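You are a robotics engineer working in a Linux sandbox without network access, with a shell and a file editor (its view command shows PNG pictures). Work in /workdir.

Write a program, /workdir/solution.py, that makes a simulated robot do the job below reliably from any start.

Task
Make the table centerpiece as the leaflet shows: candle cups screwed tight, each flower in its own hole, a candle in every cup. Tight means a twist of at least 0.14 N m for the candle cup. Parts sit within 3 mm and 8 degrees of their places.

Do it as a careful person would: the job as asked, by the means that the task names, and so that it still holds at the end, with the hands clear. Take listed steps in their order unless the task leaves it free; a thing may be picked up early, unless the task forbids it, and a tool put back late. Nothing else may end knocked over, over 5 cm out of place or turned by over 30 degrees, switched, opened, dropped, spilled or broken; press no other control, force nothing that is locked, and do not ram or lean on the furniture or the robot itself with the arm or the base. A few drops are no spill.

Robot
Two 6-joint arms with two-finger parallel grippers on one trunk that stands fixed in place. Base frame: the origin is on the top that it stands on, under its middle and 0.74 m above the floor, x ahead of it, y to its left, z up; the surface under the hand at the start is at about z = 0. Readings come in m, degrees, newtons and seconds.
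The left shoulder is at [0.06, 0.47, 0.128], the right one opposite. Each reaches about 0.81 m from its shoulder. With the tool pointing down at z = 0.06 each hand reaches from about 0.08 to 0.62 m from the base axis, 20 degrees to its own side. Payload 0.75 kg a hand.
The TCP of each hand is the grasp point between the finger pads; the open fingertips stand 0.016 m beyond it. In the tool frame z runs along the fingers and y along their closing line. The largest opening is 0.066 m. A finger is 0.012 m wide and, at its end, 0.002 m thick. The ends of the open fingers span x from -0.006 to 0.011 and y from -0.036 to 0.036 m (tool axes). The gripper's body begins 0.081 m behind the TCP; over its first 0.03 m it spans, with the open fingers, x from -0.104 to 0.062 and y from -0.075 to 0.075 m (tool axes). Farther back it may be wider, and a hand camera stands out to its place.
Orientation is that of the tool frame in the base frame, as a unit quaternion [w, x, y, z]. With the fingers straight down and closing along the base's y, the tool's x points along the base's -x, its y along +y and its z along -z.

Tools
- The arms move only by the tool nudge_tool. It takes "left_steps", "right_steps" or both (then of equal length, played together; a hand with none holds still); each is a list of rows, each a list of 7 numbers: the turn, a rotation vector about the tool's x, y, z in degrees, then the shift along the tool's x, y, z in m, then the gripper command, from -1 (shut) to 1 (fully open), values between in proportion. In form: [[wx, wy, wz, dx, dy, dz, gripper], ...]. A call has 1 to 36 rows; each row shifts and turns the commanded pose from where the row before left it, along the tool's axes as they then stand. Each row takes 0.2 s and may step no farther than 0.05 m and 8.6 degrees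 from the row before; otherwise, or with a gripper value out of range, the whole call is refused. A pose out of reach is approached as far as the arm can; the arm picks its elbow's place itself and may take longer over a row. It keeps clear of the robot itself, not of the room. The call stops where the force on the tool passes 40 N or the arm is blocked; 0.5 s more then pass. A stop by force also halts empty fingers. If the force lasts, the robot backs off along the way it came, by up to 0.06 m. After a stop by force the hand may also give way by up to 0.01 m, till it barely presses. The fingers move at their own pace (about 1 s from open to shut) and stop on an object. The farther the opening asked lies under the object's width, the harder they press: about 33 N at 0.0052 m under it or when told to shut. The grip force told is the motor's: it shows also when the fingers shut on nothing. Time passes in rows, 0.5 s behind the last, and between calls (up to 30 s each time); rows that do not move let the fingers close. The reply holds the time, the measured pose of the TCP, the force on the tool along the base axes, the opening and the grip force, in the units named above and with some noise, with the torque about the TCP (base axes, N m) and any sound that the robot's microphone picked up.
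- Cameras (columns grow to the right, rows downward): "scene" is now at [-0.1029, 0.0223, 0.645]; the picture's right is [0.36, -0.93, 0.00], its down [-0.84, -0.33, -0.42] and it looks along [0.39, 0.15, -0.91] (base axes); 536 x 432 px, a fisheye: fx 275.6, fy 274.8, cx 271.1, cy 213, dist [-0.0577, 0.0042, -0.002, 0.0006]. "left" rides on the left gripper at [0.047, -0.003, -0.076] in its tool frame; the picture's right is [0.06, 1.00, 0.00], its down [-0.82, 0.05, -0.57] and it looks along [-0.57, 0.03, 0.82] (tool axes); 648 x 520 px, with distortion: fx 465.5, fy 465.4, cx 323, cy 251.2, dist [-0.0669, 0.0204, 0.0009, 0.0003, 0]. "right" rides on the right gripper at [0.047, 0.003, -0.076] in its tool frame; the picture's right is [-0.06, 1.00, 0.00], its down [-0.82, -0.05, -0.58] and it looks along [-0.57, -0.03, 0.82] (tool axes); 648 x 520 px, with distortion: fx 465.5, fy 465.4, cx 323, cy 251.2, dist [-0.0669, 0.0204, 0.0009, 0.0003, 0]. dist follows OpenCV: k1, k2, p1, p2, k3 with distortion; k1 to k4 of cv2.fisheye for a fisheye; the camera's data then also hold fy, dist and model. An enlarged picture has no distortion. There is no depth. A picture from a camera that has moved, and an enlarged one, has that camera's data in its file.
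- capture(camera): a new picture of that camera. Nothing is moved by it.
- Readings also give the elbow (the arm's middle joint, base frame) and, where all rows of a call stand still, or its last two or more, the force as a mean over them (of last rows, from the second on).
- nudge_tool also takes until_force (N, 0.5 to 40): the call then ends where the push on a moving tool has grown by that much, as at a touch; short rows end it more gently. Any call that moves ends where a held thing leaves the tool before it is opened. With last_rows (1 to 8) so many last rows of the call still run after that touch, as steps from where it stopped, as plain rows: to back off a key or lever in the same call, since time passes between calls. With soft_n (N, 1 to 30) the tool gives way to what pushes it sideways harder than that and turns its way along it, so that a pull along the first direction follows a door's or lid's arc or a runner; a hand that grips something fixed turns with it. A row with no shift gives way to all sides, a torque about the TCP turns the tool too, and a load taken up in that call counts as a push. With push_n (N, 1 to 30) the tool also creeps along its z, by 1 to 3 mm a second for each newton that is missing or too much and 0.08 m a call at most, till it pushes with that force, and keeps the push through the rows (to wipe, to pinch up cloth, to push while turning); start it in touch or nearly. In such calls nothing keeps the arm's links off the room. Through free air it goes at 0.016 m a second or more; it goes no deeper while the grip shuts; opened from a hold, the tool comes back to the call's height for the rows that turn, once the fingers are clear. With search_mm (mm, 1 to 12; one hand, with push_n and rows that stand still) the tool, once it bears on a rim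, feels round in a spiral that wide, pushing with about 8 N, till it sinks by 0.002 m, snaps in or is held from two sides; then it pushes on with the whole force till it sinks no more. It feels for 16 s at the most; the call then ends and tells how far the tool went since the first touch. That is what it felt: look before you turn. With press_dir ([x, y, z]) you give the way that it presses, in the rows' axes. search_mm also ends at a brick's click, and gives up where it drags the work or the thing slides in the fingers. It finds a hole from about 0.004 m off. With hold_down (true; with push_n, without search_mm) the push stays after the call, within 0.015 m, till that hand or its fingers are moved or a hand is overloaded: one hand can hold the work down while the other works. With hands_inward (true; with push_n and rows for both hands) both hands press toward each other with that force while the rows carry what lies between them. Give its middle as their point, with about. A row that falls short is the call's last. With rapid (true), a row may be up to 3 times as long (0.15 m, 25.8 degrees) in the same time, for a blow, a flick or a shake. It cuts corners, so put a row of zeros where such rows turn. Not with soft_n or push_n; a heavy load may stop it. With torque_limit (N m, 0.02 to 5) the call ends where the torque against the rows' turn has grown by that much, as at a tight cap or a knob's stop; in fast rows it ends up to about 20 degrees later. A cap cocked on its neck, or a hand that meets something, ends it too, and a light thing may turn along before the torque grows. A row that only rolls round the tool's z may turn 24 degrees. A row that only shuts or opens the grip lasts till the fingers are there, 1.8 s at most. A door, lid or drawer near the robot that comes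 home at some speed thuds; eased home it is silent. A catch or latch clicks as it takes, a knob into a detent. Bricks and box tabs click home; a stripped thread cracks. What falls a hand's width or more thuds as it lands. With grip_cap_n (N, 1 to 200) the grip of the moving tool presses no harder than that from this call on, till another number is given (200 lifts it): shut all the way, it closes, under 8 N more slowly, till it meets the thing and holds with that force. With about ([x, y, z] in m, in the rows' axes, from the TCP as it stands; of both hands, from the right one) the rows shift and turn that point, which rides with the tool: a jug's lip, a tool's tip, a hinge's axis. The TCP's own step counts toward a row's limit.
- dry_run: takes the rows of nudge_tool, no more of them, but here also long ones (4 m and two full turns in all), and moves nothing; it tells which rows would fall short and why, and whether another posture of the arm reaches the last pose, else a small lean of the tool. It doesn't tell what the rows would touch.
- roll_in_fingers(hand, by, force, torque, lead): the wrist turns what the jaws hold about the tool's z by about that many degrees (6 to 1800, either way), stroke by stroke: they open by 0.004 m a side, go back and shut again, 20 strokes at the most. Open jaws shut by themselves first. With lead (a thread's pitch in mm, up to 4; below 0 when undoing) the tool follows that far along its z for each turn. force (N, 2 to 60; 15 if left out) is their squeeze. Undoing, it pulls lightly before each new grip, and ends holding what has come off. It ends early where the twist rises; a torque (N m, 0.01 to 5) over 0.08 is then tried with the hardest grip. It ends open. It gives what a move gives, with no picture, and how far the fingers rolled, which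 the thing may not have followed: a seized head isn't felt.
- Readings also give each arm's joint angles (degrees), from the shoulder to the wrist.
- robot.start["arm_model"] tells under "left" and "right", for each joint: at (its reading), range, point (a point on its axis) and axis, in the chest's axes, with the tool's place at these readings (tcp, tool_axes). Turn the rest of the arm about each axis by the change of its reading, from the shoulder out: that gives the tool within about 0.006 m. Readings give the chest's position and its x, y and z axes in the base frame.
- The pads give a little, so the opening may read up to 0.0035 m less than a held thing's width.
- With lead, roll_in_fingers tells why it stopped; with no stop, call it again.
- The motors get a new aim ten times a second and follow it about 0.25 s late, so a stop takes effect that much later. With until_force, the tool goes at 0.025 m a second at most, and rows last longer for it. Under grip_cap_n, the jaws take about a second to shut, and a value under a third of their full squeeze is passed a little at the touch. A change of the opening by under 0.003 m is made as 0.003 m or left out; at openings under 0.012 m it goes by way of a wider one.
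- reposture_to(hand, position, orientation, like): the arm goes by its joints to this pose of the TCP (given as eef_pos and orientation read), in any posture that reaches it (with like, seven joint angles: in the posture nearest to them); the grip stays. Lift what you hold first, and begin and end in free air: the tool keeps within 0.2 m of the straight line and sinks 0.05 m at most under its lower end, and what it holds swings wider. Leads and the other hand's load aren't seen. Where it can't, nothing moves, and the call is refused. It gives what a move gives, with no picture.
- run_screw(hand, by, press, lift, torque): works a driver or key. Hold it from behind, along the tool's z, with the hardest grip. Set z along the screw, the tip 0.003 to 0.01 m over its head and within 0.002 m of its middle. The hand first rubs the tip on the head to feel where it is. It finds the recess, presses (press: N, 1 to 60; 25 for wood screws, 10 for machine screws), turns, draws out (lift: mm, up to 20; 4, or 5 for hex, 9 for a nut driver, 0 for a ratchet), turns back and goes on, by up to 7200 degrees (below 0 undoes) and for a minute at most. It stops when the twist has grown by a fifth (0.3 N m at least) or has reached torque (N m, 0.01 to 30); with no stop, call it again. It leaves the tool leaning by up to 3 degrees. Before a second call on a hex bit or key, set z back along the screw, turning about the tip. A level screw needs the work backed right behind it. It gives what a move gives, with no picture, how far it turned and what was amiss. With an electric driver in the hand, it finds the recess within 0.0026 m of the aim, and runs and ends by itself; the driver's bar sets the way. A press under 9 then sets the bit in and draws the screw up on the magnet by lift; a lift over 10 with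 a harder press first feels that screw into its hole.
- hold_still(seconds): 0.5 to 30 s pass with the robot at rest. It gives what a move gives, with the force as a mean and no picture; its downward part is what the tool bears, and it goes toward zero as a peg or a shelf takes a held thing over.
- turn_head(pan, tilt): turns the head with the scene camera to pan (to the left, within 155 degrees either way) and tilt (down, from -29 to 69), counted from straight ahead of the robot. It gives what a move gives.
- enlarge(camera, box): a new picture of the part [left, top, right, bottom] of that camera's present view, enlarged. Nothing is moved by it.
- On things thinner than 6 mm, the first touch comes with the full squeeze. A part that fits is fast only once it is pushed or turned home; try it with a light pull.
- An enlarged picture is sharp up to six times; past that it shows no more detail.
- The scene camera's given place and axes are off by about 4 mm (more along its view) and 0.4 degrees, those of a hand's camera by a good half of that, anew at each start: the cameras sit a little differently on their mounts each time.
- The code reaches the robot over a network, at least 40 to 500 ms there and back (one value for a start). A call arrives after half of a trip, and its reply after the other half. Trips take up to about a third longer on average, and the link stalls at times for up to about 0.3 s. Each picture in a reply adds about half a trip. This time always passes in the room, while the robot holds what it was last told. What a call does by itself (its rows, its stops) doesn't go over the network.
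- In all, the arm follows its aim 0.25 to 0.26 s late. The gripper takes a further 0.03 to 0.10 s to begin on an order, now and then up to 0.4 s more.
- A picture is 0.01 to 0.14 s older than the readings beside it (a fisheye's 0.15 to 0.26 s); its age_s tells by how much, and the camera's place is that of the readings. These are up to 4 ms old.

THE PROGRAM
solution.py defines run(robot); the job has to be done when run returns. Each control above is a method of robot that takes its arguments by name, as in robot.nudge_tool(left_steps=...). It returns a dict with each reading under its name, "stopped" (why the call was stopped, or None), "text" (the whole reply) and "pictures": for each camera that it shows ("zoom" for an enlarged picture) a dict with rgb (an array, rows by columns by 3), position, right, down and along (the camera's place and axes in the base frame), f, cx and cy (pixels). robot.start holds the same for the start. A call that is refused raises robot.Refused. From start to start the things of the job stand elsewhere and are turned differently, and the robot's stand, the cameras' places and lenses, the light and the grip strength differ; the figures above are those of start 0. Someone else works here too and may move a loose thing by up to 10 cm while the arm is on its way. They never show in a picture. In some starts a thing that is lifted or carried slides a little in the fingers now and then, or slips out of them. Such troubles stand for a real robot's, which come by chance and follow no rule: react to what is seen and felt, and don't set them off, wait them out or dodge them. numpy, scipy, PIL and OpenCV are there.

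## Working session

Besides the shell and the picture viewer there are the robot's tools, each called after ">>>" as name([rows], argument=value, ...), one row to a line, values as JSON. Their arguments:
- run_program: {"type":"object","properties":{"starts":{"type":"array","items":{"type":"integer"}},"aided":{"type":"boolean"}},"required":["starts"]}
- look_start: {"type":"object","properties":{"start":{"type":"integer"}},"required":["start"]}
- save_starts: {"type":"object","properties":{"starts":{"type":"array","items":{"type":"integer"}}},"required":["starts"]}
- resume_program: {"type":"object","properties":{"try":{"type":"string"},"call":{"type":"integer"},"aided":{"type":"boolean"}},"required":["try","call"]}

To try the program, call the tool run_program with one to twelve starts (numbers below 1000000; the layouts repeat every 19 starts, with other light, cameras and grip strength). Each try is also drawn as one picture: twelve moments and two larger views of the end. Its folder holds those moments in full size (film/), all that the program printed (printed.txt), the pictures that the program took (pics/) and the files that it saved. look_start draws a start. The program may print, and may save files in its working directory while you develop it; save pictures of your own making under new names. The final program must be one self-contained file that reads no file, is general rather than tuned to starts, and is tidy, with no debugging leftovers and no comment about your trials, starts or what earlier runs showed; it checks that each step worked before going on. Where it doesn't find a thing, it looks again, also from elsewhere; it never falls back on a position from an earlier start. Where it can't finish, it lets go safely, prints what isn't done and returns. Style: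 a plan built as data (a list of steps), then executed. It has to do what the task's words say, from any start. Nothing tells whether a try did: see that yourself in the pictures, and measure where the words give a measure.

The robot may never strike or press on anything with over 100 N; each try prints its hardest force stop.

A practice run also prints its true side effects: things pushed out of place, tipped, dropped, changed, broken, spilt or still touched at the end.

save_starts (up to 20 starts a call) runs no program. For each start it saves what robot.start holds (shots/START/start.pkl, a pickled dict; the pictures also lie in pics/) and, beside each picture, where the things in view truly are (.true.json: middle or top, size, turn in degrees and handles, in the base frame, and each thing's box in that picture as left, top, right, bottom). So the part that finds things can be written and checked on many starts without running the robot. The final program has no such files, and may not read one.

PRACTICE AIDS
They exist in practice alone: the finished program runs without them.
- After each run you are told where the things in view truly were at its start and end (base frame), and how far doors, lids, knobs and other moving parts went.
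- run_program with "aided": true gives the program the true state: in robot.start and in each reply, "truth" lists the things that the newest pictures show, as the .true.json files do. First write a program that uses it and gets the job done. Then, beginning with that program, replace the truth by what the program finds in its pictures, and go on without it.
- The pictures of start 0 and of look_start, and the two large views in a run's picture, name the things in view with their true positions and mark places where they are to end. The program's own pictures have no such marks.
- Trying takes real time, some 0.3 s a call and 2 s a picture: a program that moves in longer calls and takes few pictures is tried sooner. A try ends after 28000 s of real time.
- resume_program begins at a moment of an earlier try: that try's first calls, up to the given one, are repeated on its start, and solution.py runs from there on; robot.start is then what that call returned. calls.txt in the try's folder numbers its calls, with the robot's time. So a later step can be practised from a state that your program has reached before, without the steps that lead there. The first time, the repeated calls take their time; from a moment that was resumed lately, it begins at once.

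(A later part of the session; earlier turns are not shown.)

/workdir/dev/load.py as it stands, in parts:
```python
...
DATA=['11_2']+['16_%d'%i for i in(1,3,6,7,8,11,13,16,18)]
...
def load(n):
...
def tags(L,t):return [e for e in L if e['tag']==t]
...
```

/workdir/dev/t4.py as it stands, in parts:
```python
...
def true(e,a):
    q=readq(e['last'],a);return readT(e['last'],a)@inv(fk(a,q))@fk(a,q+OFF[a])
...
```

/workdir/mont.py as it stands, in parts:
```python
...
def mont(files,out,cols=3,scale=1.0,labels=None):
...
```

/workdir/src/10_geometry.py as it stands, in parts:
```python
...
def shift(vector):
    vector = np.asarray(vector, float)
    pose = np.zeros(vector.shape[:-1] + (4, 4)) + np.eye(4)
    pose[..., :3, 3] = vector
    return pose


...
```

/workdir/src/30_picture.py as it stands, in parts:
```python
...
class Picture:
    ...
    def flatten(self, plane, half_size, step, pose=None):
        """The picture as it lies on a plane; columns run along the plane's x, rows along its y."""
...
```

```bash
cd /workdir; cat src/40_planter.py src/45_things.py src/60_motion.py src/70_survey.py
```

```text
# ---------------------------------------------------------------- the planter

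MOSS_HEIGHT = 0.045
PLANTER_HALF = np.array([0.177, 0.085])
HOLES = np.array([(0.068 * column, 0.05 * row, 0) for row in (-1, 1) for column in range(-2, 3)])
MAP_HALF, MAP_STEP = np.array([0.2, 0.11]), 0.0005


def moss_mask(rgb):
    red, green, blue = np.moveaxis(log_colour(rgb), -1, 0)
    return (green - red > 0.0) & (green - blue > 0.3)


def moss_grain(rgb):
    shade = np.log(rgb[..., :2].astype(np.float32).mean(-1) + 4)
    return cv2.GaussianBlur(shade, (0, 0), 1.2) - cv2.GaussianBlur(shade, (0, 0), 10)


def map_points(pixels):
    flat = np.asarray(pixels, float) * MAP_STEP - MAP_HALF
    return np.concatenate([flat, 0 * flat[..., :1]], -1)


def rough_planter(picture):
    """The pose of the moss (up to a half turn) from a picture of the whole table, or None."""
    plane, half, step = shift([0.32, 0, MOSS_HEIGHT]), np.array([0.4, 0.55]), 0.002
    moss = morph(morph(moss_mask(picture.flatten(plane, half, step)), cv2.MORPH_CLOSE, 1), cv2.MORPH_OPEN, 4)
    for pixels in blobs(moss, 0.02 / step ** 2):
        centre, sides, angle = cv2.minAreaRect(pixels.astype(np.float32))
        if np.abs(np.sort(sides)[::-1] * step - 2 * PLANTER_HALF + 0.015).max() < 0.03:
            angle += 90 * (sides[1] > sides[0])
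            return plane @ shift([*(np.array(centre) * step - half), 0]) @ turn(2, angle * DEG)
    return None


def find_rings(picture, pose):
    """The brass rings of the holes near that pose: their places on the planter and in the picture."""
    colour = log_colour(picture.flatten(pose, MAP_HALF, MAP_STEP))
    colour -= np.median(colour[100:-100, 100:-100], (0, 1))
    other = morph((colour[..., 0] - colour[..., 1] > 0.16) | (colour[..., 1] < -0.8), cv2.MORPH_CLOSE, 3)
    pairs = []
    for pixels in blobs(other, 300):
        point = map_points(pixels.mean(0))
        hole = HOLES[np.argmin(length(HOLES - point))]
        if np.abs(np.ptp(pixels, axis=0) * MAP_STEP - 0.014).max() < 0.004 and length(hole - point) < 0.015:
            pairs.append((hole, picture.project(carry(pose, point))))
    return [np.array(column) for column in zip(*pairs)] if len(pairs) >= 8 else None


def fit_camera(picture, points, pixels, pose, prior=None):
    """The camera pose near that one under which the points fall on the pixels."""
    def misses(vector):
        miss = (picture.project(points, pose @ from_vector(vector)) - pixels).ravel()
        return miss if prior is None else np.concatenate([miss / 0.3, vector / prior])
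    return pose @ from_vector(least_squares(misses, np.zeros(6), loss="soft_l1", max_nfev=30).x)


class Planter:
    """The planter's pose (on the moss, the bow toward -y) and a map of the moss to find it by."""

    def __init__(self, picture, pose, rings):
        self.seen_from = fit_camera(picture, *rings, invert(pose) @ picture.pose)
        self.grain = moss_grain(picture.flatten(np.eye(4), MAP_HALF, MAP_STEP, self.seen_from))
        self.pose = pose

    def turn_round(self):
        self.pose = self.pose @ turn(2, np.pi)
        self.grain = np.ascontiguousarray(self.grain[::-1, ::-1])

    def matches(self, picture, camera, reach, half):
        flat = picture.flatten(np.eye(4), MAP_HALF, MAP_STEP, camera)
        grain, size = moss_grain(flat), 2 * half + 1
        pure = cv2.blur(moss_mask(flat).astype(np.float32), (size, size)) > 0.96
        spots = np.argwhere(pure[70:-70:12, 70:-70:12]) * 12 + 70
        pairs = []
        for row, column in spots[::max(1, len(spots) // 160)]:
            top, left = max(row - half - reach, 0), max(column - half - reach, 0)
            fit = cv2.matchTemplate(self.grain[top:row + half + reach + 1, left:column + half + reach + 1],
                                    grain[row - half:row + half + 1, column - half:column + half + 1],
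                                    cv2.TM_CCOEFF_NORMED)
            _, best, _, (i, j) = cv2.minMaxLoc(fit)
            if best > 0.62 and 0 < i < fit.shape[1] - 1 and 0 < j < fit.shape[0] - 1:
                before, after = np.array([fit[j, i - 1], fit[j - 1, i]]), np.array([fit[j, i + 1], fit[j + 1, i]])
                fine = 0.5 * (before - after) / np.minimum(before + after - 2 * best, -1e-6)
                pairs.append([(column, row), fine + (left + half + i, top + half + j)])
        return np.array(pairs, np.float32).reshape(-1, 2, 2)

    def locate(self, picture):
        """The camera's pose in the planter's axes and the moss points that tell it, or None."""
        camera = invert(self.pose) @ picture.pose
        for reach, half, slack in ((64, 20, 4.0), (10, 14, 1.5), (4, 14, 1.0)):
            pairs = self.matches(picture, camera, reach, half)
            if len(pairs) < 12:
                return None
            agree = cv2.findHomography(pairs[:, 0].copy(), pairs[:, 1].copy(), cv2.RANSAC, slack)[1]
            pairs = pairs[agree.ravel() > 0] if agree is not None else pairs[:0]
            if len(pairs) < 12:
                return None
            points = map_points(pairs[:, 1])
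            camera = fit_camera(picture, points, picture.project(map_points(pairs[:, 0]), camera), camera,
                                prior=np.array([3 * DEG] * 3 + [0.015] * 3))
        return camera, points


def calibrate(arms, sightings, pose):
    """Sets the arms' errors from their sightings of the planter; gives its pose and the misses that remain."""
    def planter_at(vector):
        return pose @ shift([vector[0] * MM, vector[1] * MM, 0]) @ turn(2, vector[2] * DEG)

    def misses(vector):
        parts = []
        for arm, errors in zip(arms, vector[3:].reshape(len(arms), -1)):
            arm.set_errors(errors * ARM_DOUBT)
            told, told_q, camera, middle = (np.array(column) for column in zip(*sightings[arm.side]))
            eye = arm.corrected(told, told_q) @ arm.eye
            miss = shift(-middle) @ invert(planter_at(vector)) @ eye @ invert(camera) @ shift(middle)
            parts.append((to_vector(miss) / ([0.05 * DEG] * 3 + [0.2 * MM] * 3)).ravel())
        return np.concatenate(parts + [vector[3:]])

    best = least_squares(misses, np.zeros(3 + len(arms) * len(ARM_DOUBT)), loss="soft_l1", f_scale=2.5, max_nfev=40).x
    return planter_at(best), misses(best)[:3 - len(best)]

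# ---------------------------------------------------------------- the parts

class Shape:
    """A part that is round about its axis. Its z runs from the end that goes into the seat to the top."""

    def __init__(self, name, colour, middle, pieces, balls, holds):
        self.name, self.colour, self.middle = name, colour, UP * middle * MM
        spokes = turn(2, np.arange(0, 360, 10) * DEG)[:, :3, 0]
        self.pieces = [(shade, MM * np.concatenate([radius * spokes + z * UP for z, radius in profile]))
                       for shade, profile in pieces]
        self.points = np.concatenate([points for _, points in self.pieces])
        self.balls = MM * np.array([(0, 0, z, radius) for z, radius in balls])
        self.holds = MM * np.array(holds, float)


def flower(name, colour, middle, width, head):
    stem = [("green", [(0, 1.2), (4.5, 3), (24, 3)]), ("leaf", [(24, 6.5), (39, 6.5)])]
    balls = [(3, 3), (10, 3.5), (18, 3.5), (28, 7.5), (35, 7.5), (middle, width / 2 + 2)]
    return Shape(name, colour, middle, stem + [(colour, head)], balls, [(27, 13), (middle, width)])


ROSE = flower("rose", "pink", 55, 40, [(39.5, 7), (43, 13), (50, 17.5), (62, 20), (66, 15)])
HYDRANGEA = flower("hydrangea", "purple", 58, 40, [(41, 8), (46, 15.5), (53, 19.5), (62, 19.5), (69, 15.5), (74, 7)])
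MARIGOLD = flower("marigold", "amber", 54, 37, [(42, 8), (46, 15), (52, 18.3), (57, 18.3), (62, 14.5), (66, 7)])
FLOWERS = (ROSE, HYDRANGEA, MARIGOLD)
CUP = Shape("candle cup", "amber", 21,
            [("amber", [(0, 13), (15, 13)]), ("amber", [(15, 21), (17, 21)]), ("amber", [(17, 14.7), (40, 14.7)])],
            [(11, 15), (16, 21), (29, 18)], [(39, 30)])
CANDLE = Shape("candle", "wax", 60, [("wax", [(0, 11), (115, 8.3)])],
               [(z, 12 - z / 45) for z in range(10, 125, 13)], [(100, 17.5), (70, 19), (30, 21)])


class Thing:
    """A part on the table, in a hand or in its seat."""

    def __init__(self, shape, pose):
        self.shape, self.pose = shape, pose
        self.holder = self.seat = None

    @property
    def middle(self):
        return carry(self.pose, self.shape.middle)

    def balls(self):
        return place_balls(self.pose, self.shape.balls)


def hold_pose(station, angle, beyond=0.0):
    """A part in the tool's axes: gripped at that station, its lower end turned from the tool's z toward x."""
    return shift(UP * np.asarray(beyond)[..., None]) @ turn(1, angle + np.pi) @ shift(-UP * np.asarray(station)[..., None])


# ---------------------------------------------------------------- room to move

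def box_gap(pose, half, balls):
    outside = np.abs(carry(invert(pose), balls[..., :3])) - half
    return length(np.maximum(outside, 0)) + np.minimum(outside.max(-1), 0) - balls[..., 3]


def ball_gap(balls, others):
    """For each of the balls, the gap to the nearest of the others."""
    a, b = balls[..., :3], others[..., :3]
    square = (a * a).sum(-1)[..., None] + (b * b).sum(-1)[..., None, :] - 2 * a @ np.swapaxes(b, -1, -2)
    return (np.sqrt(np.maximum(square, 0)) - others[..., None, :, 3]).min(-1) - balls[..., 3]


class Room:
    """What the arms have to keep clear of."""

    def __init__(self, arms):
        self.posts = [((0, 0), 0.052, 0.12), ((-0.01, 0), 0.04, 0.6), ((-0.05, 0), 0.1, (0.56, 0.8))]
        self.own_boxes = []
        for arm in arms:
            self.posts += [(arm.shoulder[:2], 0.11, 0.014), (arm.shoulder[:2], 0.068, 0.1),
                           (arm.shoulder[:2], 0.045, 0.17)]
            self.own_boxes.append((shift([arm.shoulder[0] - 0.13, arm.shoulder[1], 0]), np.array([0.07, 0.045, 0.085])))
        self.unknown = [(shift([0.4, 0, 0]), np.array([0.4, 0.7, 0.14])), (shift([0.75, 0, 0]), np.array([0.19, 0.4, 0.32]))]
        self.boxes = []
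        self.planter = None
        self.things = []

    def solids(self):
        planter = [] if self.planter is None else [
            (self.planter.pose @ shift(-UP * MOSS_HEIGHT), np.append(PLANTER_HALF, MOSS_HEIGHT + 0.002))]
        return self.own_boxes + self.unknown + self.boxes + planter

    def gaps(self, balls, without=(), floor=0.0, extra=None):
        """For each ball, the gap to the nearest surface."""
        x, y, z, radius = np.moveaxis(balls, -1, 0)
        gap = np.minimum(z - floor, np.minimum(0.78 - x, 0.7 - np.abs(y))) - radius
        for (centre_x, centre_y), width, height in self.posts:
            bottom, top = height if isinstance(height, tuple) else (-1, height)
            side, end = np.hypot(x - centre_x, y - centre_y) - width, np.maximum(z - top, bottom - z)
            outside = np.hypot(np.maximum(side, 0), np.maximum(end, 0)) + np.minimum(np.maximum(side, end), 0)
            gap = np.minimum(gap, outside - radius)
        for pose, half in self.solids():
            gap = np.minimum(gap, box_gap(pose, half, balls))
        others = [thing.balls() for thing in self.things if not thing.holder and thing not in without]
        others = np.concatenate(others + [np.zeros((0, 4)) if extra is None else extra])
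        low, high = balls[..., :3].reshape(-1, 3).min(0), balls[..., :3].reshape(-1, 3).max(0)
        others = others[((others[:, :3] > low - 0.13) & (others[:, :3] < high + 0.13)).all(1)]
        return np.minimum(gap, ball_gap(balls, others)) if len(others) else gap

    def in_sight(self, origins, point, without=()):
        """Whether nothing stands between the origins and the point."""
        share = np.array([0.012, 0.02, 0.03, 0.045, 0.06, 0.08, 0.1, 0.125, 0.15])[:, None]
        steps = point + unit(origins - point)[..., None, :] * share
        return self.gaps(np.concatenate([steps, 0 * steps[..., :1]], -1), without).min(-1)


# ---------------------------------------------------------------- moving and looking

class Body:
    """The robot's controls: moves that keep clear of the room, and pictures with true poses."""

    def __init__(self, robot):
        self.robot = robot
        self.arms = [Arm(side, robot.start) for side in ("left", "right")]
        self.room = Room(self.arms)
        self.scene_lens = robot.start["pictures"]["scene"]
        self.scene_error = np.eye(4)
        self.chance = np.random.default_rng(0)

    def other(self, arm):
        return self.arms[arm is self.arms[0]]

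    def call(self, control, **arguments):
        try:
            reply = getattr(self.robot, control)(**arguments)
        except self.robot.Refused as refusal:
            raise Setback(f"{control} was refused: {refusal}") from None
        if "left_eef_pos" in reply:
            for arm in self.arms:
                arm.read(reply)
        return reply

    def turn_head(self, pan, tilt):
        self.call("turn_head", pan=pan, tilt=tilt)
        self.scene_lens = self.call("capture", camera="scene")["pictures"]["scene"]

    def picture(self, arm=None, points=None):
        """A picture of the points (else of the whole view) by that arm's camera (else by the head's)."""
        lens = self.scene_lens if arm is None else arm.lens
        pose = camera_pose(lens) @ self.scene_error if arm is None else arm.pose @ arm.eye
        box = [0, 0, *lens["rgb"].shape[1::-1]] if points is None else lens_box(lens, pose, points)
        data = self.call("enlarge", camera="scene" if arm is None else arm.side, box=box)["pictures"]["zoom"]
        if arm is None:
            return Picture(data, camera_pose(data) @ self.scene_error)
        told = camera_pose(data) @ invert(arm.mount)
        picture = Picture(data, arm.corrected(told, arm.told_q) @ arm.eye)
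        picture.told = told
        return picture

    def reset_aim(self, arm):
        """Makes the commanded pose known again; rows only count from it."""
        x, y, z, w = Rotation.from_matrix(arm.told[:3, :3]).as_quat()
        aim, like = arm.told, np.insert(arm.told_q * arm.signs / DEG, 2, 0)
        try:
            reply = self.call("reposture_to", hand=arm.side, position=aim[:3, 3].tolist(),
                              orientation=[float(w), float(x), float(y), float(z)], like=like.tolist())
        except Setback:
            return
        arm.aim, arm.aim_known = aim, not reply["stopped"]

    def send(self, arm, aims, **options):
        """Commands these poses one after the other; gives why the robot stopped, if it did."""
        rows, last = [], arm.aim
        for aim in aims:
            step = to_vector(invert(last) @ aim)
            count = int(max(length(step[:3]) / (8.5 * DEG), length(step[3:]) / 0.049)) + 1
            for part in last @ from_vector(step * np.arange(1, count + 1)[:, None] / count):
                step = to_vector(invert(last) @ part)
                rows.append(([*(step[:3] / DEG).tolist(), *step[3:].tolist(), arm.grip], part))
                last = part
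        for first in range(0, len(rows), 36):
            chunk = rows[first:first + 36]
            reply = self.call("nudge_tool", **{arm.side + "_steps": [row for row, _ in chunk]}, **options)
            arm.aim = chunk[-1][1]
            if reply["stopped"] or np.abs(arm.lag()).max() > 7 * DEG:
                arm.aim, arm.aim_known = arm.told, False
                return reply["stopped"] or "the arm fell short of its aim"
        return None

    def follow(self, arm, path, far=False):
        """Takes the joints along the path, leading each by the lag of its friction."""
        steps = np.diff(path, axis=0, prepend=arm.q[None])
        leads, lead, heading, run = [], arm.lag(), np.zeros(6), np.zeros(6)
        for q, step in zip(path, steps):
            new = np.where(np.abs(step) > 0.01 * DEG, np.sign(step), heading)
            run, heading = np.where(new == heading, run, 0) + np.abs(step), new
            edge = arm.expected_lag(q, heading * (1 if far else SURE_PLAY))
            lead = np.where((heading * (edge - lead) > 0) | (run > 4 * DEG), edge, lead)
            leads.append(lead)
        aims = invert(arm.told_to_true) @ arm.tool(path - arm.offset + np.array(leads))
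        stopped = self.send(arm, aims if len(aims) == 1 else [*aims, aims[-1], aims[-1]])
        if stopped:
            raise Setback(stopped)
        if arm.aim_known and far:
            arm.learn_lag(heading, run > 2.5 * DEG)

    def set_grip(self, arm, opening, force=200):
        arm.grip = float(np.clip(2 * opening / FULL_OPENING - 1, -1, 1))
        self.send(arm, [arm.aim], grip_cap_n=force)

    def clearance(self, arm, q, opening=None, load=None, without=(), floor=0.0, alone=False):
        """The arm's least gap to the room and (unless alone) to the other arm as it stands."""
        other = self.other(arm)
        extra = None if alone else other.balls(other.q)
        return self.room.gaps(arm.balls(q, opening, load), without, floor, extra).min(-1)

    def leg(self, arm, start, end, step=0.04):
        """Joints along a straight line between two postures, a row apart."""
        poses = arm.tool(np.linspace(start, end, 13))
        moves = to_vector(invert(poses[:-1]) @ poses[1:])
        rows = max(length(moves[:, :3]).max() / (7.5 * DEG), length(moves[:, 3:]).max() / step)
        return np.linspace(start, end, int(12 * rows) + 2)[1:]

    def route(self, arm, goal):
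        """Postures to pass on a clear way to the goal, or None."""
        start, floor = arm.q, 0.05
        ends = np.array([start, goal])
        end_gaps, end_points = self.clearance(arm, ends, floor=floor), arm.tool(ends)[:, :3, 3]

        def free(a, b):
            q = np.linspace(a, b, int(np.abs((b - a) * [3, 3, 2, 1.5, 1.5, 1]).max() / (5 * DEG)) + 3)
            away = length(arm.tool(q)[:, None, :3, 3] - end_points)
            need = np.minimum((end_gaps - 0.003 + 0.25 * away).min(1), 0.022)
            return all((self.clearance(arm, q[part], floor=floor) >= need[part]).all()
                       for part in (slice(2, None, 5), slice(None)) if len(q[part]))

        if free(start, goal):
            return [goal]
        raised = []
        for q in ends:
            lifted, ok = arm.solve(shift(UP * np.array([0.05, 0.1, 0.16])[:, None]) @ arm.tool(q))
            backed = q + np.array([8, 16, 28])[:, None] * DEG * np.array([0, -1, 0.3, 0, 0, 0])
            ways = [way for way in (*lifted[ok], *backed[arm.allows(backed)]) if np.abs(way - q).max() < 60 * DEG]
            raised.append([q] + [way for way in ways if free(q, way)])
        pairs = sorted(itertools.product(*raised), key=lambda pair: travel(start, pair[0]) + travel(pair[1], goal))
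        for a, b in pairs[1:16]:
            if free(a, b):
                return [a, b, goal]
        for spread in (15, 30, 50):
            vias = start + self.chance.uniform(0, 1, (150, 6)) * (goal - start)
            vias += self.chance.normal([0, -0.7, 0, 0, 0, 0], 1, (150, 6)) * spread * DEG
            vias = vias[arm.allows(vias)]
            vias = vias[self.clearance(arm, vias, floor=floor) > 0.03] if len(vias) else vias
            for via in sorted(vias, key=lambda q: travel(start, q) + travel(q, goal))[:25]:
                a = next((q for q in raised[0] if free(q, via)), None)
                b = None if a is None else next((q for q in raised[1] if free(via, q)), None)
                if b is not None:
                    return [a, via, b, goal]
        return None

    def go(self, arm, goal):
        """Moves through free air to a posture."""
        if not arm.aim_known and self.clearance(arm, arm.q) > 0.02:
            self.reset_aim(arm)
        stops = self.route(arm, goal)
        if stops is None:
            raise Setback("no clear way for the " + arm.side + " arm")
        legs = [self.leg(arm, a, b) for a, b in zip([arm.q] + stops, stops) if np.abs(a - b).max() > 0.01 * DEG]
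        if legs:
            self.follow(arm, np.concatenate([np.concatenate([leg, leg[-1:]]) for leg in legs])[:-1], far=True)
        if not arm.aim_known:
            self.reset_aim(arm)

    def slide(self, arm, pose, step=0.012):
        """Moves the tool along a straight line to a pose close by."""
        here, q = arm.pose, arm.q
        move = to_vector(invert(here) @ pose)
        count = int(max(length(move[3:]) / step, length(move[:3]) / (6 * DEG))) + 1
        path = []
        for part in here @ from_vector(move * np.arange(1, count + 1)[:, None] / count):
            q = q + (arm.solve(part)[0] - q + np.pi) % (2 * np.pi) - np.pi
            path.append(q)
        if np.abs(np.diff([arm.q] + path, axis=0)).max() > 30 * DEG:
            raise Setback("the " + arm.side + " arm cannot follow a straight line there")
        self.follow(arm, np.array(path))

    def settle(self, arm, pose, point=(0, 0, 0), across=0.9 * MM, lengthwise=1.5 * MM, axis=UP, tries=8):
        """Brings a point of the tool exactly to where it lies in that pose; gives whether it got there."""
        weights = np.eye(3) / across + np.outer(axis, axis) * (1 / lengthwise - 1 / across)
        for attempt in range(tries + 1):
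            miss, tilt = carry(pose, point) - carry(arm.pose, point), to_vector(pose @ invert(arm.pose))[:3]
            if length(weights @ miss) < 1 and length(tilt) < 2.2 * DEG:
                return True
            if attempt < tries:
                self.follow(arm, (arm.q + arm.fine_step(point, weights, miss, tilt))[None])
        return False

    def park(self, arm):
        """Takes the arm to the side, out of the head's view of the table and the other arm's way."""
        home = arm.solve(shift([arm.shoulder[0] + 0.2, arm.shoulder[1], 0.3]) @ turn(1, np.pi))[0]
        home[5] = np.clip(arm.q[5], -40 * DEG, 40 * DEG)
        if np.abs(arm.q - home)[:5].max() > 6 * DEG:
            self.go(arm, home)

    def viewpoints(self, arm, point, distances, leans):
        """Postures from which the hand camera looks at the point past its fingers, with the camera's places."""
        distance, lean, heading, roll = mesh(distances, leans, np.arange(0, 360, 30) * DEG, np.arange(0, 360, 30) * DEG)
        camera = (shift(point) @ turn(2, heading) @ turn(1, np.pi - lean) @ turn(2, roll)
                  @ shift(-UP * distance[:, None]) @ turn(0, -8 * DEG))
        q, ok = arm.solve(camera @ invert(arm.eye))
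        return q[ok], camera[ok, :3, 3]


def travel(start, end):
    """A measure of the time that a move between two postures takes."""
    return length((end - start) * [1.6, 1.6, 1.2, 1, 1, 0.8])


# ---------------------------------------------------------------- getting to know the place

def corners(centre, half):
    return centre + np.stack(mesh(*[(-1, 1)] * 3), 1) * half


class Surveyor(Body):
    """Finds the planter, calibrates the robot on it and keeps the map of the table."""

    def find_planter(self):
        for pan, tilt in ((0, 60), (12, 52), (-12, 66)):
            self.turn_head(pan, tilt)
            pose = rough_planter(self.picture(points=corners([0.3, 0, 0], [0.3, 0.42, 0])))
            if pose is not None:
                picture = self.picture(points=carry(pose, corners(0, [0.19, 0.1, 0])))
                rings = find_rings(picture, pose)
                if rings is not None:
                    self.room.planter = Planter(picture, pose, rings)
                    return picture, rings
        raise Setback("the planter was not found")

    def sight_planter(self, arm, count):
        """Looks at the planter from postures that differ as much as they can."""
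        planter, options = self.room.planter, []
        for x in (-0.08, 0, 0.08):
            options.append(self.viewpoints(arm, carry(planter.pose, [x, 0, 0]), (0.24, 0.33), DEG * np.array([15, 32, 48]))[0])
        options = self.chance.permutation(np.concatenate(options))[:500]
        options = options[(self.clearance(arm, options) > 0.03) & (arm.strain(options) < 0.5)]
        scaled, chosen = options * [2, 2, 2, 1.5, 1.5, 0.6], [0]
        for _ in range(min(count, len(options)) - 1):
            chosen.append(np.argmax(length(scaled[:, None] - scaled[chosen]).min(1)))
        left, found = list(options[chosen]), []
        while left:
            goal = left.pop(int(np.argmin(travel(arm.q, np.array(left)))))
            try:
                self.go(arm, goal)
            except Setback:
                continue
            picture = self.picture(arm)
            located = planter.locate(picture)
            if located is not None and len(located[1]) >= 40:
                found.append((picture, (picture.told, arm.told_q, located[0], located[1].mean(0))))
        self.park(arm)
        return found

    def get_ready(self):
        for arm in self.arms:
            self.reset_aim(arm)
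            self.park(arm)
        picture, rings = self.find_planter()
        planter, found = self.room.planter, {}
        for arm in self.arms:
            found[arm.side] = self.sight_planter(arm, 9)
            if len(found[arm.side]) < 6:
                found[arm.side] += self.sight_planter(arm, 9)
            if len(found[arm.side]) < 4:
                raise Setback("the " + arm.side + " camera could not be calibrated")
        sightings = {side: [sighting for _, sighting in views] for side, views in found.items()}
        planter.pose, misses = calibrate(self.arms, sightings, planter.pose)
        self.scene_error = invert(picture.pose) @ fit_camera(
            picture, carry(planter.pose, rings[0]), rings[1], picture.pose, np.array([0.4 * DEG] * 3 + [0.005] * 3))
        views = [view for side in found for view in found[side]]
        for view, sighting in views:
            view.pose = planter.pose @ sighting[2]
        note("calib", misses=misses, sightings=sightings, errors=[a.errors for a in self.arms], planter=planter.pose, scene=self.scene_error)
        return [view for view, _ in views]
```

```bash
cd /workdir; cat build.py dev/harness.py dev/load.py dev/exp4.py dev/exp6.py dev/fake.py lg.sh cpcal.sh
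```

```text
import glob,sys,re
s=''.join(open(f).read() for f in sorted(glob.glob('/workdir/src/*.py')))
if len(sys.argv)>1:
    s=s.replace('def run(robot):','def real_run(robot):')+open('/workdir/dev/harness.py').read()+'\n'+open(sys.argv[1]).read()
    open('/workdir/dev/sol.py','w').write(s)
else:
    s=''.join(l for l in s.splitlines(True) if not re.match(r'\s*(note|say)\(',l))
open('/workdir/solution.py','w').write(s.rstrip('\n')+'\n')
compile(s,'solution.py','exec');print(len(s.splitlines()),'lines')

# ---- dev harness
import os, pickle, signal, sys, time, traceback
_LOG = []
_T0 = time.time()
_ST = {"n": 0, "t": 0.0, "body": None}
def note(tag, **data):
    _LOG.append(dict(tag=tag, n=_ST["n"], t=_ST["t"], **data))
def say(*a):
    np.set_printoptions(suppress=True, precision=4, linewidth=200)
    with open("log.txt", "a") as f:
        print(f"[{_ST['n']} {_ST['t']:.0f}s {time.time()-_T0:.0f}r]", *a, file=f)
def _save():
    pickle.dump(_LOG, open("log.pkl", "wb"))
def _dog(*a):
    print("WATCHDOG", flush=True); say("WATCHDOG", "".join(traceback.format_stack()[-6:])); _save(); os._exit(3)
class _Spy:
    def __init__(self, robot):
        self._r, self.start, self.Refused = robot, robot.start, robot.Refused
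    def __getattr__(self, name):
        def f(**k):
            try:
                r = getattr(self._r, name)(**k)
            except self.Refused as e:
                say("REFUSED", name, e); raise
            _ST["n"] += 1; _ST["t"] = r.get("time", _ST["t"]); _ST["last"] = r
            note("call", name=name, k=k, r={a: b for a, b in r.items() if a != "pictures"})
            if r.get("stopped"): say("STOPPED", r["stopped"])
            s = [l for l in r["text"].split("\n") if "sound" in l or "heard" in l or "microphone" in l]
            if s: say("SOUND", s)
            return r
        return f
_picture = Body.picture
def _spy_picture(self, arm=None, points=None):
    p = _picture(self, arm, points); p.n = _ST["n"]; p.truth = _ST["last"].get("truth")
    note("pic", cam=arm.side if arm else "scene", pose=p.pose, f=p.focus, c=p.centre, truth=p.truth,
         arms=[(a.q, a.opening) for a in self.arms])
    return p
Body.picture = _spy_picture
_follow = Body.follow
def _spy_follow(self, arm, path, far=False):
    q0 = arm.q; _follow(self, arm, path, far)
    note("follow", side=arm.side, q0=q0, goal=path[-1], q=arm.q, lag=arm.lag(), local=not far, rows=len(path), known=arm.aim_known)
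Body.follow = _spy_follow
def _key(robot):return tuple(robot.start["left_eef_pos"])+(round(robot.start["pictures"]["scene"]["f"],2),)
def quick_ready(b):
    f='/workdir/dev/cal/%s.pkl'%'_'.join(map(str,_key(b.robot)))
    if not os.path.exists(f):
        views=b.get_ready()
        pickle.dump(dict(arms=[(a.errors,a.lag_sums) for a in b.arms],planter=b.room.planter.__dict__,scene=b.scene_error,views=[(v.rgb,v.focus,v.centre,v.pose) for v in views]),open('cal_'+os.path.basename(f),'wb'));return views
    c=pickle.load(open(f,'rb'))
    for a,(e,a.lag_sums) in zip(b.arms,c['arms']):a.set_errors(e)
    b.room.planter=Planter.__new__(Planter);b.room.planter.__dict__.update(c['planter']);b.scene_error=c['scene']
    for a in b.arms:b.reset_aim(a);b.park(a)
    b.turn_head(0,60)
    return [Picture(dict(rgb=r,f=f,cx=c_[0],cy=c_[1]),p) for r,f,c_,p in c['views']]
SH={'rose pick':ROSE,'hydrangea pick':HYDRANGEA,'marigold pick':MARIGOLD,'candle cup':CUP,'taper candle':CANDLE}
def true_pose(t):
    h,l=(t['yaw']-90)*DEG,t['tilt']*DEG;ax=np.array([np.cos(h)*np.sin(l),np.sin(h)*np.sin(l),np.cos(l)])
    return along(np.array(t['centre'])-ax*t['size'][2]/2,ax)
def truth_near(p,P,name=''):
    T=[t for t in p.truth if name in t['name']]
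    return min(T,key=lambda t:length(np.array(t['centre'])-P)) if T else None
def run(robot):
    signal.signal(signal.SIGALRM, _dog); signal.alarm(LIMIT)
    try:
        main(_Spy(robot))
    except Exception:
        say(traceback.format_exc()); print(traceback.format_exc()[-600:])
    say("end"); _save()
import pickle,glob,sys,os,numpy as np,cv2
sys.path.insert(0,'/workdir/dev');sys.path.insert(0,'/workdir')
from sol import *
from mont import mont
np.set_printoptions(suppress=True,precision=4,linewidth=200)
def rundir(n):
    a,_,b=str(n).partition('_');return glob.glob(f'/workdir/runs/{int(a):03d}_start{b or "*"}')[0]
DATA=['11_2']+['16_%d'%i for i in(1,3,6,7,8,11,13,16,18)]
class Stub:
    Refused=KeyError
    def __init__(s,i):s.start=pickle.load(open(f'/workdir/shots/{i}/start.pkl','rb'))
def load(n):
    d=rundir(n);L=pickle.load(open(d+'/log.pkl','rb'))
    F=sorted(glob.glob(d+'/pics/*_zoom.png'),key=lambda f:int(os.path.basename(f).split('_')[0]))
    E=[e for e in L if e['tag']=='pic'];P={}
    F=F[len(F)-len(E):] if len(F)>len(E) else F
    for e,f in zip(E,F):
        P[e['n']]=(e,f)
    class Pics(dict):
        def __getitem__(s,k):
            e,f=dict.__getitem__(s,k)
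            p=Picture(dict(rgb=cv2.imread(f)[...,::-1],f=e['f'],cx=e['c'][0],cy=e['c'][1]),e['pose']);p.truth=e['truth'];p.cam=e['cam'];p.n=k;p.e=e
            return p
    return L,Pics(P)
def tags(L,t):return [e for e in L if e['tag']==t]
def bgr(p):return np.ascontiguousarray(p.rgb[...,::-1])
def truth_shift(L):
    c=tags(L,'calib')[0];t=[t for t in tags(L,'truth')[0]['things'] if 'planter' in t['name']][0];y=t['yaw']*DEG
    return np.append(c['planter'][:2,3]-np.array(t['centre'][:2])-.002*np.array([-np.sin(y),np.cos(y)]),0)
PAL=dict(wax=(255,255,255),wood=(40,70,130),green=(0,255,0),leaf=(0,140,0),amber=(0,200,255),pink=(120,100,255),purple=(255,60,160))
def classes(p):
    im=np.full(p.rgb.shape,90,np.uint8);im[p.colours['pink']==0]=0
    for k,c in PAL.items():im[p.colours[k]>0]=c
    return im
LIMIT=700
def main(robot):
    b=Surveyor(robot)
    quick_ready(b)
    c=[e for e in _LOG if e['tag']=='calib'][0];m=c['misses'].reshape(-1,6)
    say('views',len(m),'rms',m.std(0),'max',abs(m).max(0))
    for a in b.arms:say(a.errors/ARM_DOUBT)
    say('planter',b.room.planter.pose[:3,3],np.arctan2(*b.room.planter.pose[1::-1,0])/DEG,'scene',to_vector(b.scene_error)*[57.3,57.3,57.3,1e3,1e3,1e3])
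    truth={}
    for x in(.14,.48):
        for y in(.42,0,-.42):
            p=b.picture(points=corners([x,y,0],[.19,.23,0]))
            for t in p.truth:truth[tuple(t['centre'])]=t
    b.picture(points=corners([.66,.05,.1],[.03,.25,.1]))
    note('truth',things=list(truth.values()))
    T=[t for t in truth.values() if 'pick' in t['name'] or 'candle' in t['name']]
    odd=[t for t in T if 'pick' in t['name'] and t['tilt'] not in(71,90)]
    rest=[T[i] for i in np.random.default_rng(int(abs(T[0]['centre'][0])*1e4)).permutation(len(T)) if T[i] not in odd]
    T=(odd+rest)[:6]
    for arm in b.arms:
        for t in T:
            P=np.array(t['centre'])
            if (P[1]>0)!=(arm.side=='left'):continue
            prev=None
            for k in range(2):
                q,eye=b.viewpoints(arm,P,(.27,),DEG*np.array([10,25,40]))
                ok=(b.clearance(arm,q)>.015)&(arm.strain(q)<.6) if len(q) else []
                if prev is not None and len(q):ok&=angle_between(eye-P,prev-P)>30*DEG
                if not np.any(ok):say('no view',t['name'],P);break
                i=np.argmin(travel(arm.q,q)+100*~ok);prev=eye[i]
                try:b.go(arm,q[i])
                except Setback as e:say(e);break
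                p=b.picture(arm,corners(P,[.055,.055,.03]));note('look',thing=t,k=k)
        b.park(arm)
LIMIT=600
def main(robot):
    b=Surveyor(robot);quick_ready(b);L,R=b.arms;room=b.room;room.unknown=room.unknown[1:]
    def rec(tag,a=R):say(tag,'pos',a.pose[:3,3]*1e3,'aimdz',round((a.aim[2,3]-a.told[2,3])*1e3,1),'roll',round(a.q[5]/DEG,1),'w',a.opening,'F',a.force,'T',a.torque,'ff',_ST['last'].get(a.side+'_finger_force'))
    def look(P,tag,name='cup'):
        p=b.picture(R,corners(P,[.04,.04,.03]));say(tag,truth_near(p,P,name))
    P=np.array([.41,-.252,0]);hold=hold_pose(.039,0.)
    G=along(P,UP)@turn(2,np.arange(0,360,15)*DEG)@invert(hold);q,ok=R.solve(G)
    c=b.clearance(R,q,opening=.05);i=np.argmax(ok*1.+c-np.abs(q[:,5])*.003);G=G[i];say('clear',c[i],q[i]/DEG)
    b.go(R,R.solve(shift(UP*.07)@G)[0]);b.set_grip(R,.05);look(P+[0,0,.02],'hover')
    b.slide(R,shift(UP*.025)@G);rec('pre');say(b.settle(R,shift(UP*.025)@G));b.slide(R,G);rec('at');n=_ST['n'];say(b.settle(R,G),_ST['n']-n);rec('settled')
    b.set_grip(R,0,15);rec('shut');H=invert(R.pose)@along(P,UP);b.slide(R,shift(UP*.08)@G);rec('lifted');look(R.pose[:3,3]-[0,0,.015],'held')
    S=min([carry(room.planter.pose,[x,0,0]) for x in(-.102,.102)],key=lambda p:p[1]);say('stud',S)
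    G=along(S,UP)@turn(2,np.arange(0,360,15)*DEG)@invert(hold);q,ok=R.solve(G);i=np.argmin(np.abs(q[:,5]+100*DEG));G=G[i];say(q[i]/DEG)
    pt=[0,0,.039]
    b.go(R,R.solve(shift(UP*.06)@G)[0]);b.slide(R,shift(UP*.016)@G,.006);n=_ST['n'];say(b.settle(R,shift(UP*.016)@G,pt),_ST['n']-n);rec('above');look(S+[0,0,.03],'above')
    for k in range(12):
        miss=carry(G,pt)-carry(R.pose,pt)
        b.send(R,[shift([miss[0]*.4,miss[1]*.4,-.0015])@R.aim]);rec('down')
    look(S+[0,0,.03],'down')
    r=b.call('roll_in_fingers',hand='right',by=360,force=15,lead=1.5,torque=.2);say(r['text']);rec('rolled');look(S+[0,0,.03],'rolled')
    for k in range(3):
        r=b.call('roll_in_fingers',hand='right',by=720,force=15,lead=1.5,torque=.2);say(r['text'][-500:]);rec('rolled');look(S+[0,0,.03],'rolled')
    b.reset_aim(R);b.set_grip(R,.05);b.slide(R,shift(UP*.08)@R.pose);look(S+[0,0,.03],'end')
import pickle,sys,numpy as np
sys.path.insert(0,'/workdir/dev')
from sol import *
import sol
class R:
    Refused=KeyError
    def __init__(s,i):s.start=pickle.load(open(f'/workdir/shots/{i}/start.pkl','rb'))
if __name__=='__main__':
  for i in range(19):
    b=Surveyor(R(i));t=time.time();o=[]
    for a in b.arms:
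        home=a.solve(shift([a.shoulder[0]+.2,a.shoulder[1],.3])@turn(1,np.pi))[0];r=b.route(a,home)
        o+=[round(float(b.clearance(a,a.q)),3),None if r is None else len(r),np.round(np.abs(a.tool(a.q)-a.told).max(),5),np.round(a.crook/DEG,2)]
    print(i,*o,round(time.time()-t,2))
#!/bin/bash
cat /workdir/runs/$(printf %03d $1)_start${2:-*}/log.txt | sed 's/  */ /g' | grep -v -E '^ ?(left_|right_elbow|right_joint|chest|head pan|right_orient|right joints)'
#!/bin/bash
for f in /workdir/runs/*/cal_*; do cp -n "$f" "/workdir/dev/cal/${f##*/cal_}"; done
```

```bash
cd /workdir; cat > dev/t11.py <<'EOF'
from load import *
import json
L,P=load('16_7')
for t in tags(L,'truth')[0]['things']:
    if 'pick' not in t['name']:print({k:v for k,v in t.items() if k not in('box',)})
for i in range(19):
    T={}
    for f in glob.glob(f'/workdir/shots/{i}/pics/*.true.json'):
        d=json.load(open(f));d=d if isinstance(d,list) else d['things']
        for t in d:
            if 'leaf' in t['name']:T[t['name']]=(t.get('centre'),t.get('size'),t.get('yaw'),t.get('tilt'))
    print(i,T)
print([(k,P[k].cam,P[k].rgb.shape,round(P[k].focus)) for k in list(P)[18:32]])
EOF
cd dev; python3 t11.py; cat ../mont.py
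```

```text
{'name': 'moss planter', 'centre': [0.348, -0.028, 0.028], 'size': [0.352, 0.168, 0.056], 'yaw': -2.0, 'tilt': 0, 'foot_top_z': [0.0, 0.056]}
{'name': 'taper candle', 'centre': [0.447, 0.408, 0.071], 'size': [0.022, 0.022, 0.125], 'yaw': -93.0, 'tilt': 0, 'foot_top_z': [0.008, 0.133]}
{'name': 'taper candle', 'centre': [0.445, 0.348, 0.071], 'size': [0.022, 0.022, 0.125], 'yaw': -93.0, 'tilt': 0, 'foot_top_z': [0.008, 0.133]}
{'name': 'taper candle', 'centre': [0.442, 0.288, 0.071], 'size': [0.022, 0.022, 0.125], 'yaw': -93.0, 'tilt': 0, 'foot_top_z': [0.008, 0.133]}
{'name': 'candle cup', 'centre': [0.42, -0.365, 0.02], 'size': [0.042, 0.042, 0.04], 'yaw': -164.0, 'tilt': 0, 'foot_top_z': [0.0, 0.04]}
{'name': 'candle cup', 'centre': [0.582, -0.379, 0.02], 'size': [0.042, 0.042, 0.04], 'yaw': 172.0, 'tilt': 0, 'foot_top_z': [0.0, 0.04]}
0 {}
1 {}
2 {}
3 {}
4 {}
5 {}
6 {}
7 {}
8 {}
9 {}
10 {}
11 {}
12 {}
13 {}
14 {}
15 {}
16 {}
17 {}
18 {}
[(44, 'right', (520, 648, 3), 445), (46, 'right', (520, 648, 3), 445), (48, 'scene', (536, 536, 3), 553), (49, 'scene', (536, 536, 3), 666), (50, 'scene', (536, 536, 3), 565), (51, 'scene', (536, 536, 3), 719), (52, 'scene', (536, 536, 3), 823), (53, 'scene', (536, 536, 3), 725), (54, 'scene', (536, 536, 3), 774), (56, 'left', (520, 648, 3), 821), (58, 'left', (520, 648, 3), 1084), (60, 'left', (520, 648, 3), 870), (62, 'left', (520, 648, 3), 1107), (64, 'left', (520, 648, 3), 851)]
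import sys,cv2,numpy as np
def mont(files,out,cols=3,scale=1.0,labels=None):
    ims=[cv2.imread(f) if isinstance(f,str) else f for f in files]
    ims=[cv2.resize(i,None,fx=scale,fy=scale,interpolation=cv2.INTER_AREA if scale<1 else cv2.INTER_CUBIC) for i in ims]
    h=max(i.shape[0] for i in ims);w=max(i.shape[1] for i in ims)
    rows=(len(ims)+cols-1)//cols
    M=np.zeros((rows*h,cols*w,3),np.uint8)
    for k,i in enumerate(ims):
        r,c=divmod(k,cols);M[r*h:r*h+i.shape[0],c*w:c*w+i.shape[1]]=i
        t=labels[k] if labels else (files[k].split('/')[-1] if isinstance(files[k],str) else str(k))
        cv2.putText(M,t,(c*w+3,r*h+14),0,0.5,(0,255,255),1,cv2.LINE_AA)
    cv2.imwrite(out,M)
if __name__=='__main__':
    mont(sys.argv[4:],sys.argv[1],int(sys.argv[2]),float(sys.argv[3]))
```

```bash
cd /workdir/dev; cat > t11.py <<'EOF'
from load import *
ims=[]
for d in DATA[:9]:
    L,P=load(d);S=[P[k] for k in P if P[k].cam=='scene'][-7:-1]
    plane,half,step=shift([.38,0,0.0]),np.array([.45,.7]),.0025
    im=None
    for p in S:
        f=p.flatten(plane,half,step)
        im=f if im is None else np.where(f.min(-1,keepdims=True)>im.min(-1,keepdims=True)*0+0,f,im)
    ims.append(np.ascontiguousarray(np.rot90(im,1)[:,::-1,::-1]))
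mont(ims,'/workdir/v/a.png',3,.95,DATA)
EOF
python3 t11.py
```

```text
(no output)
```

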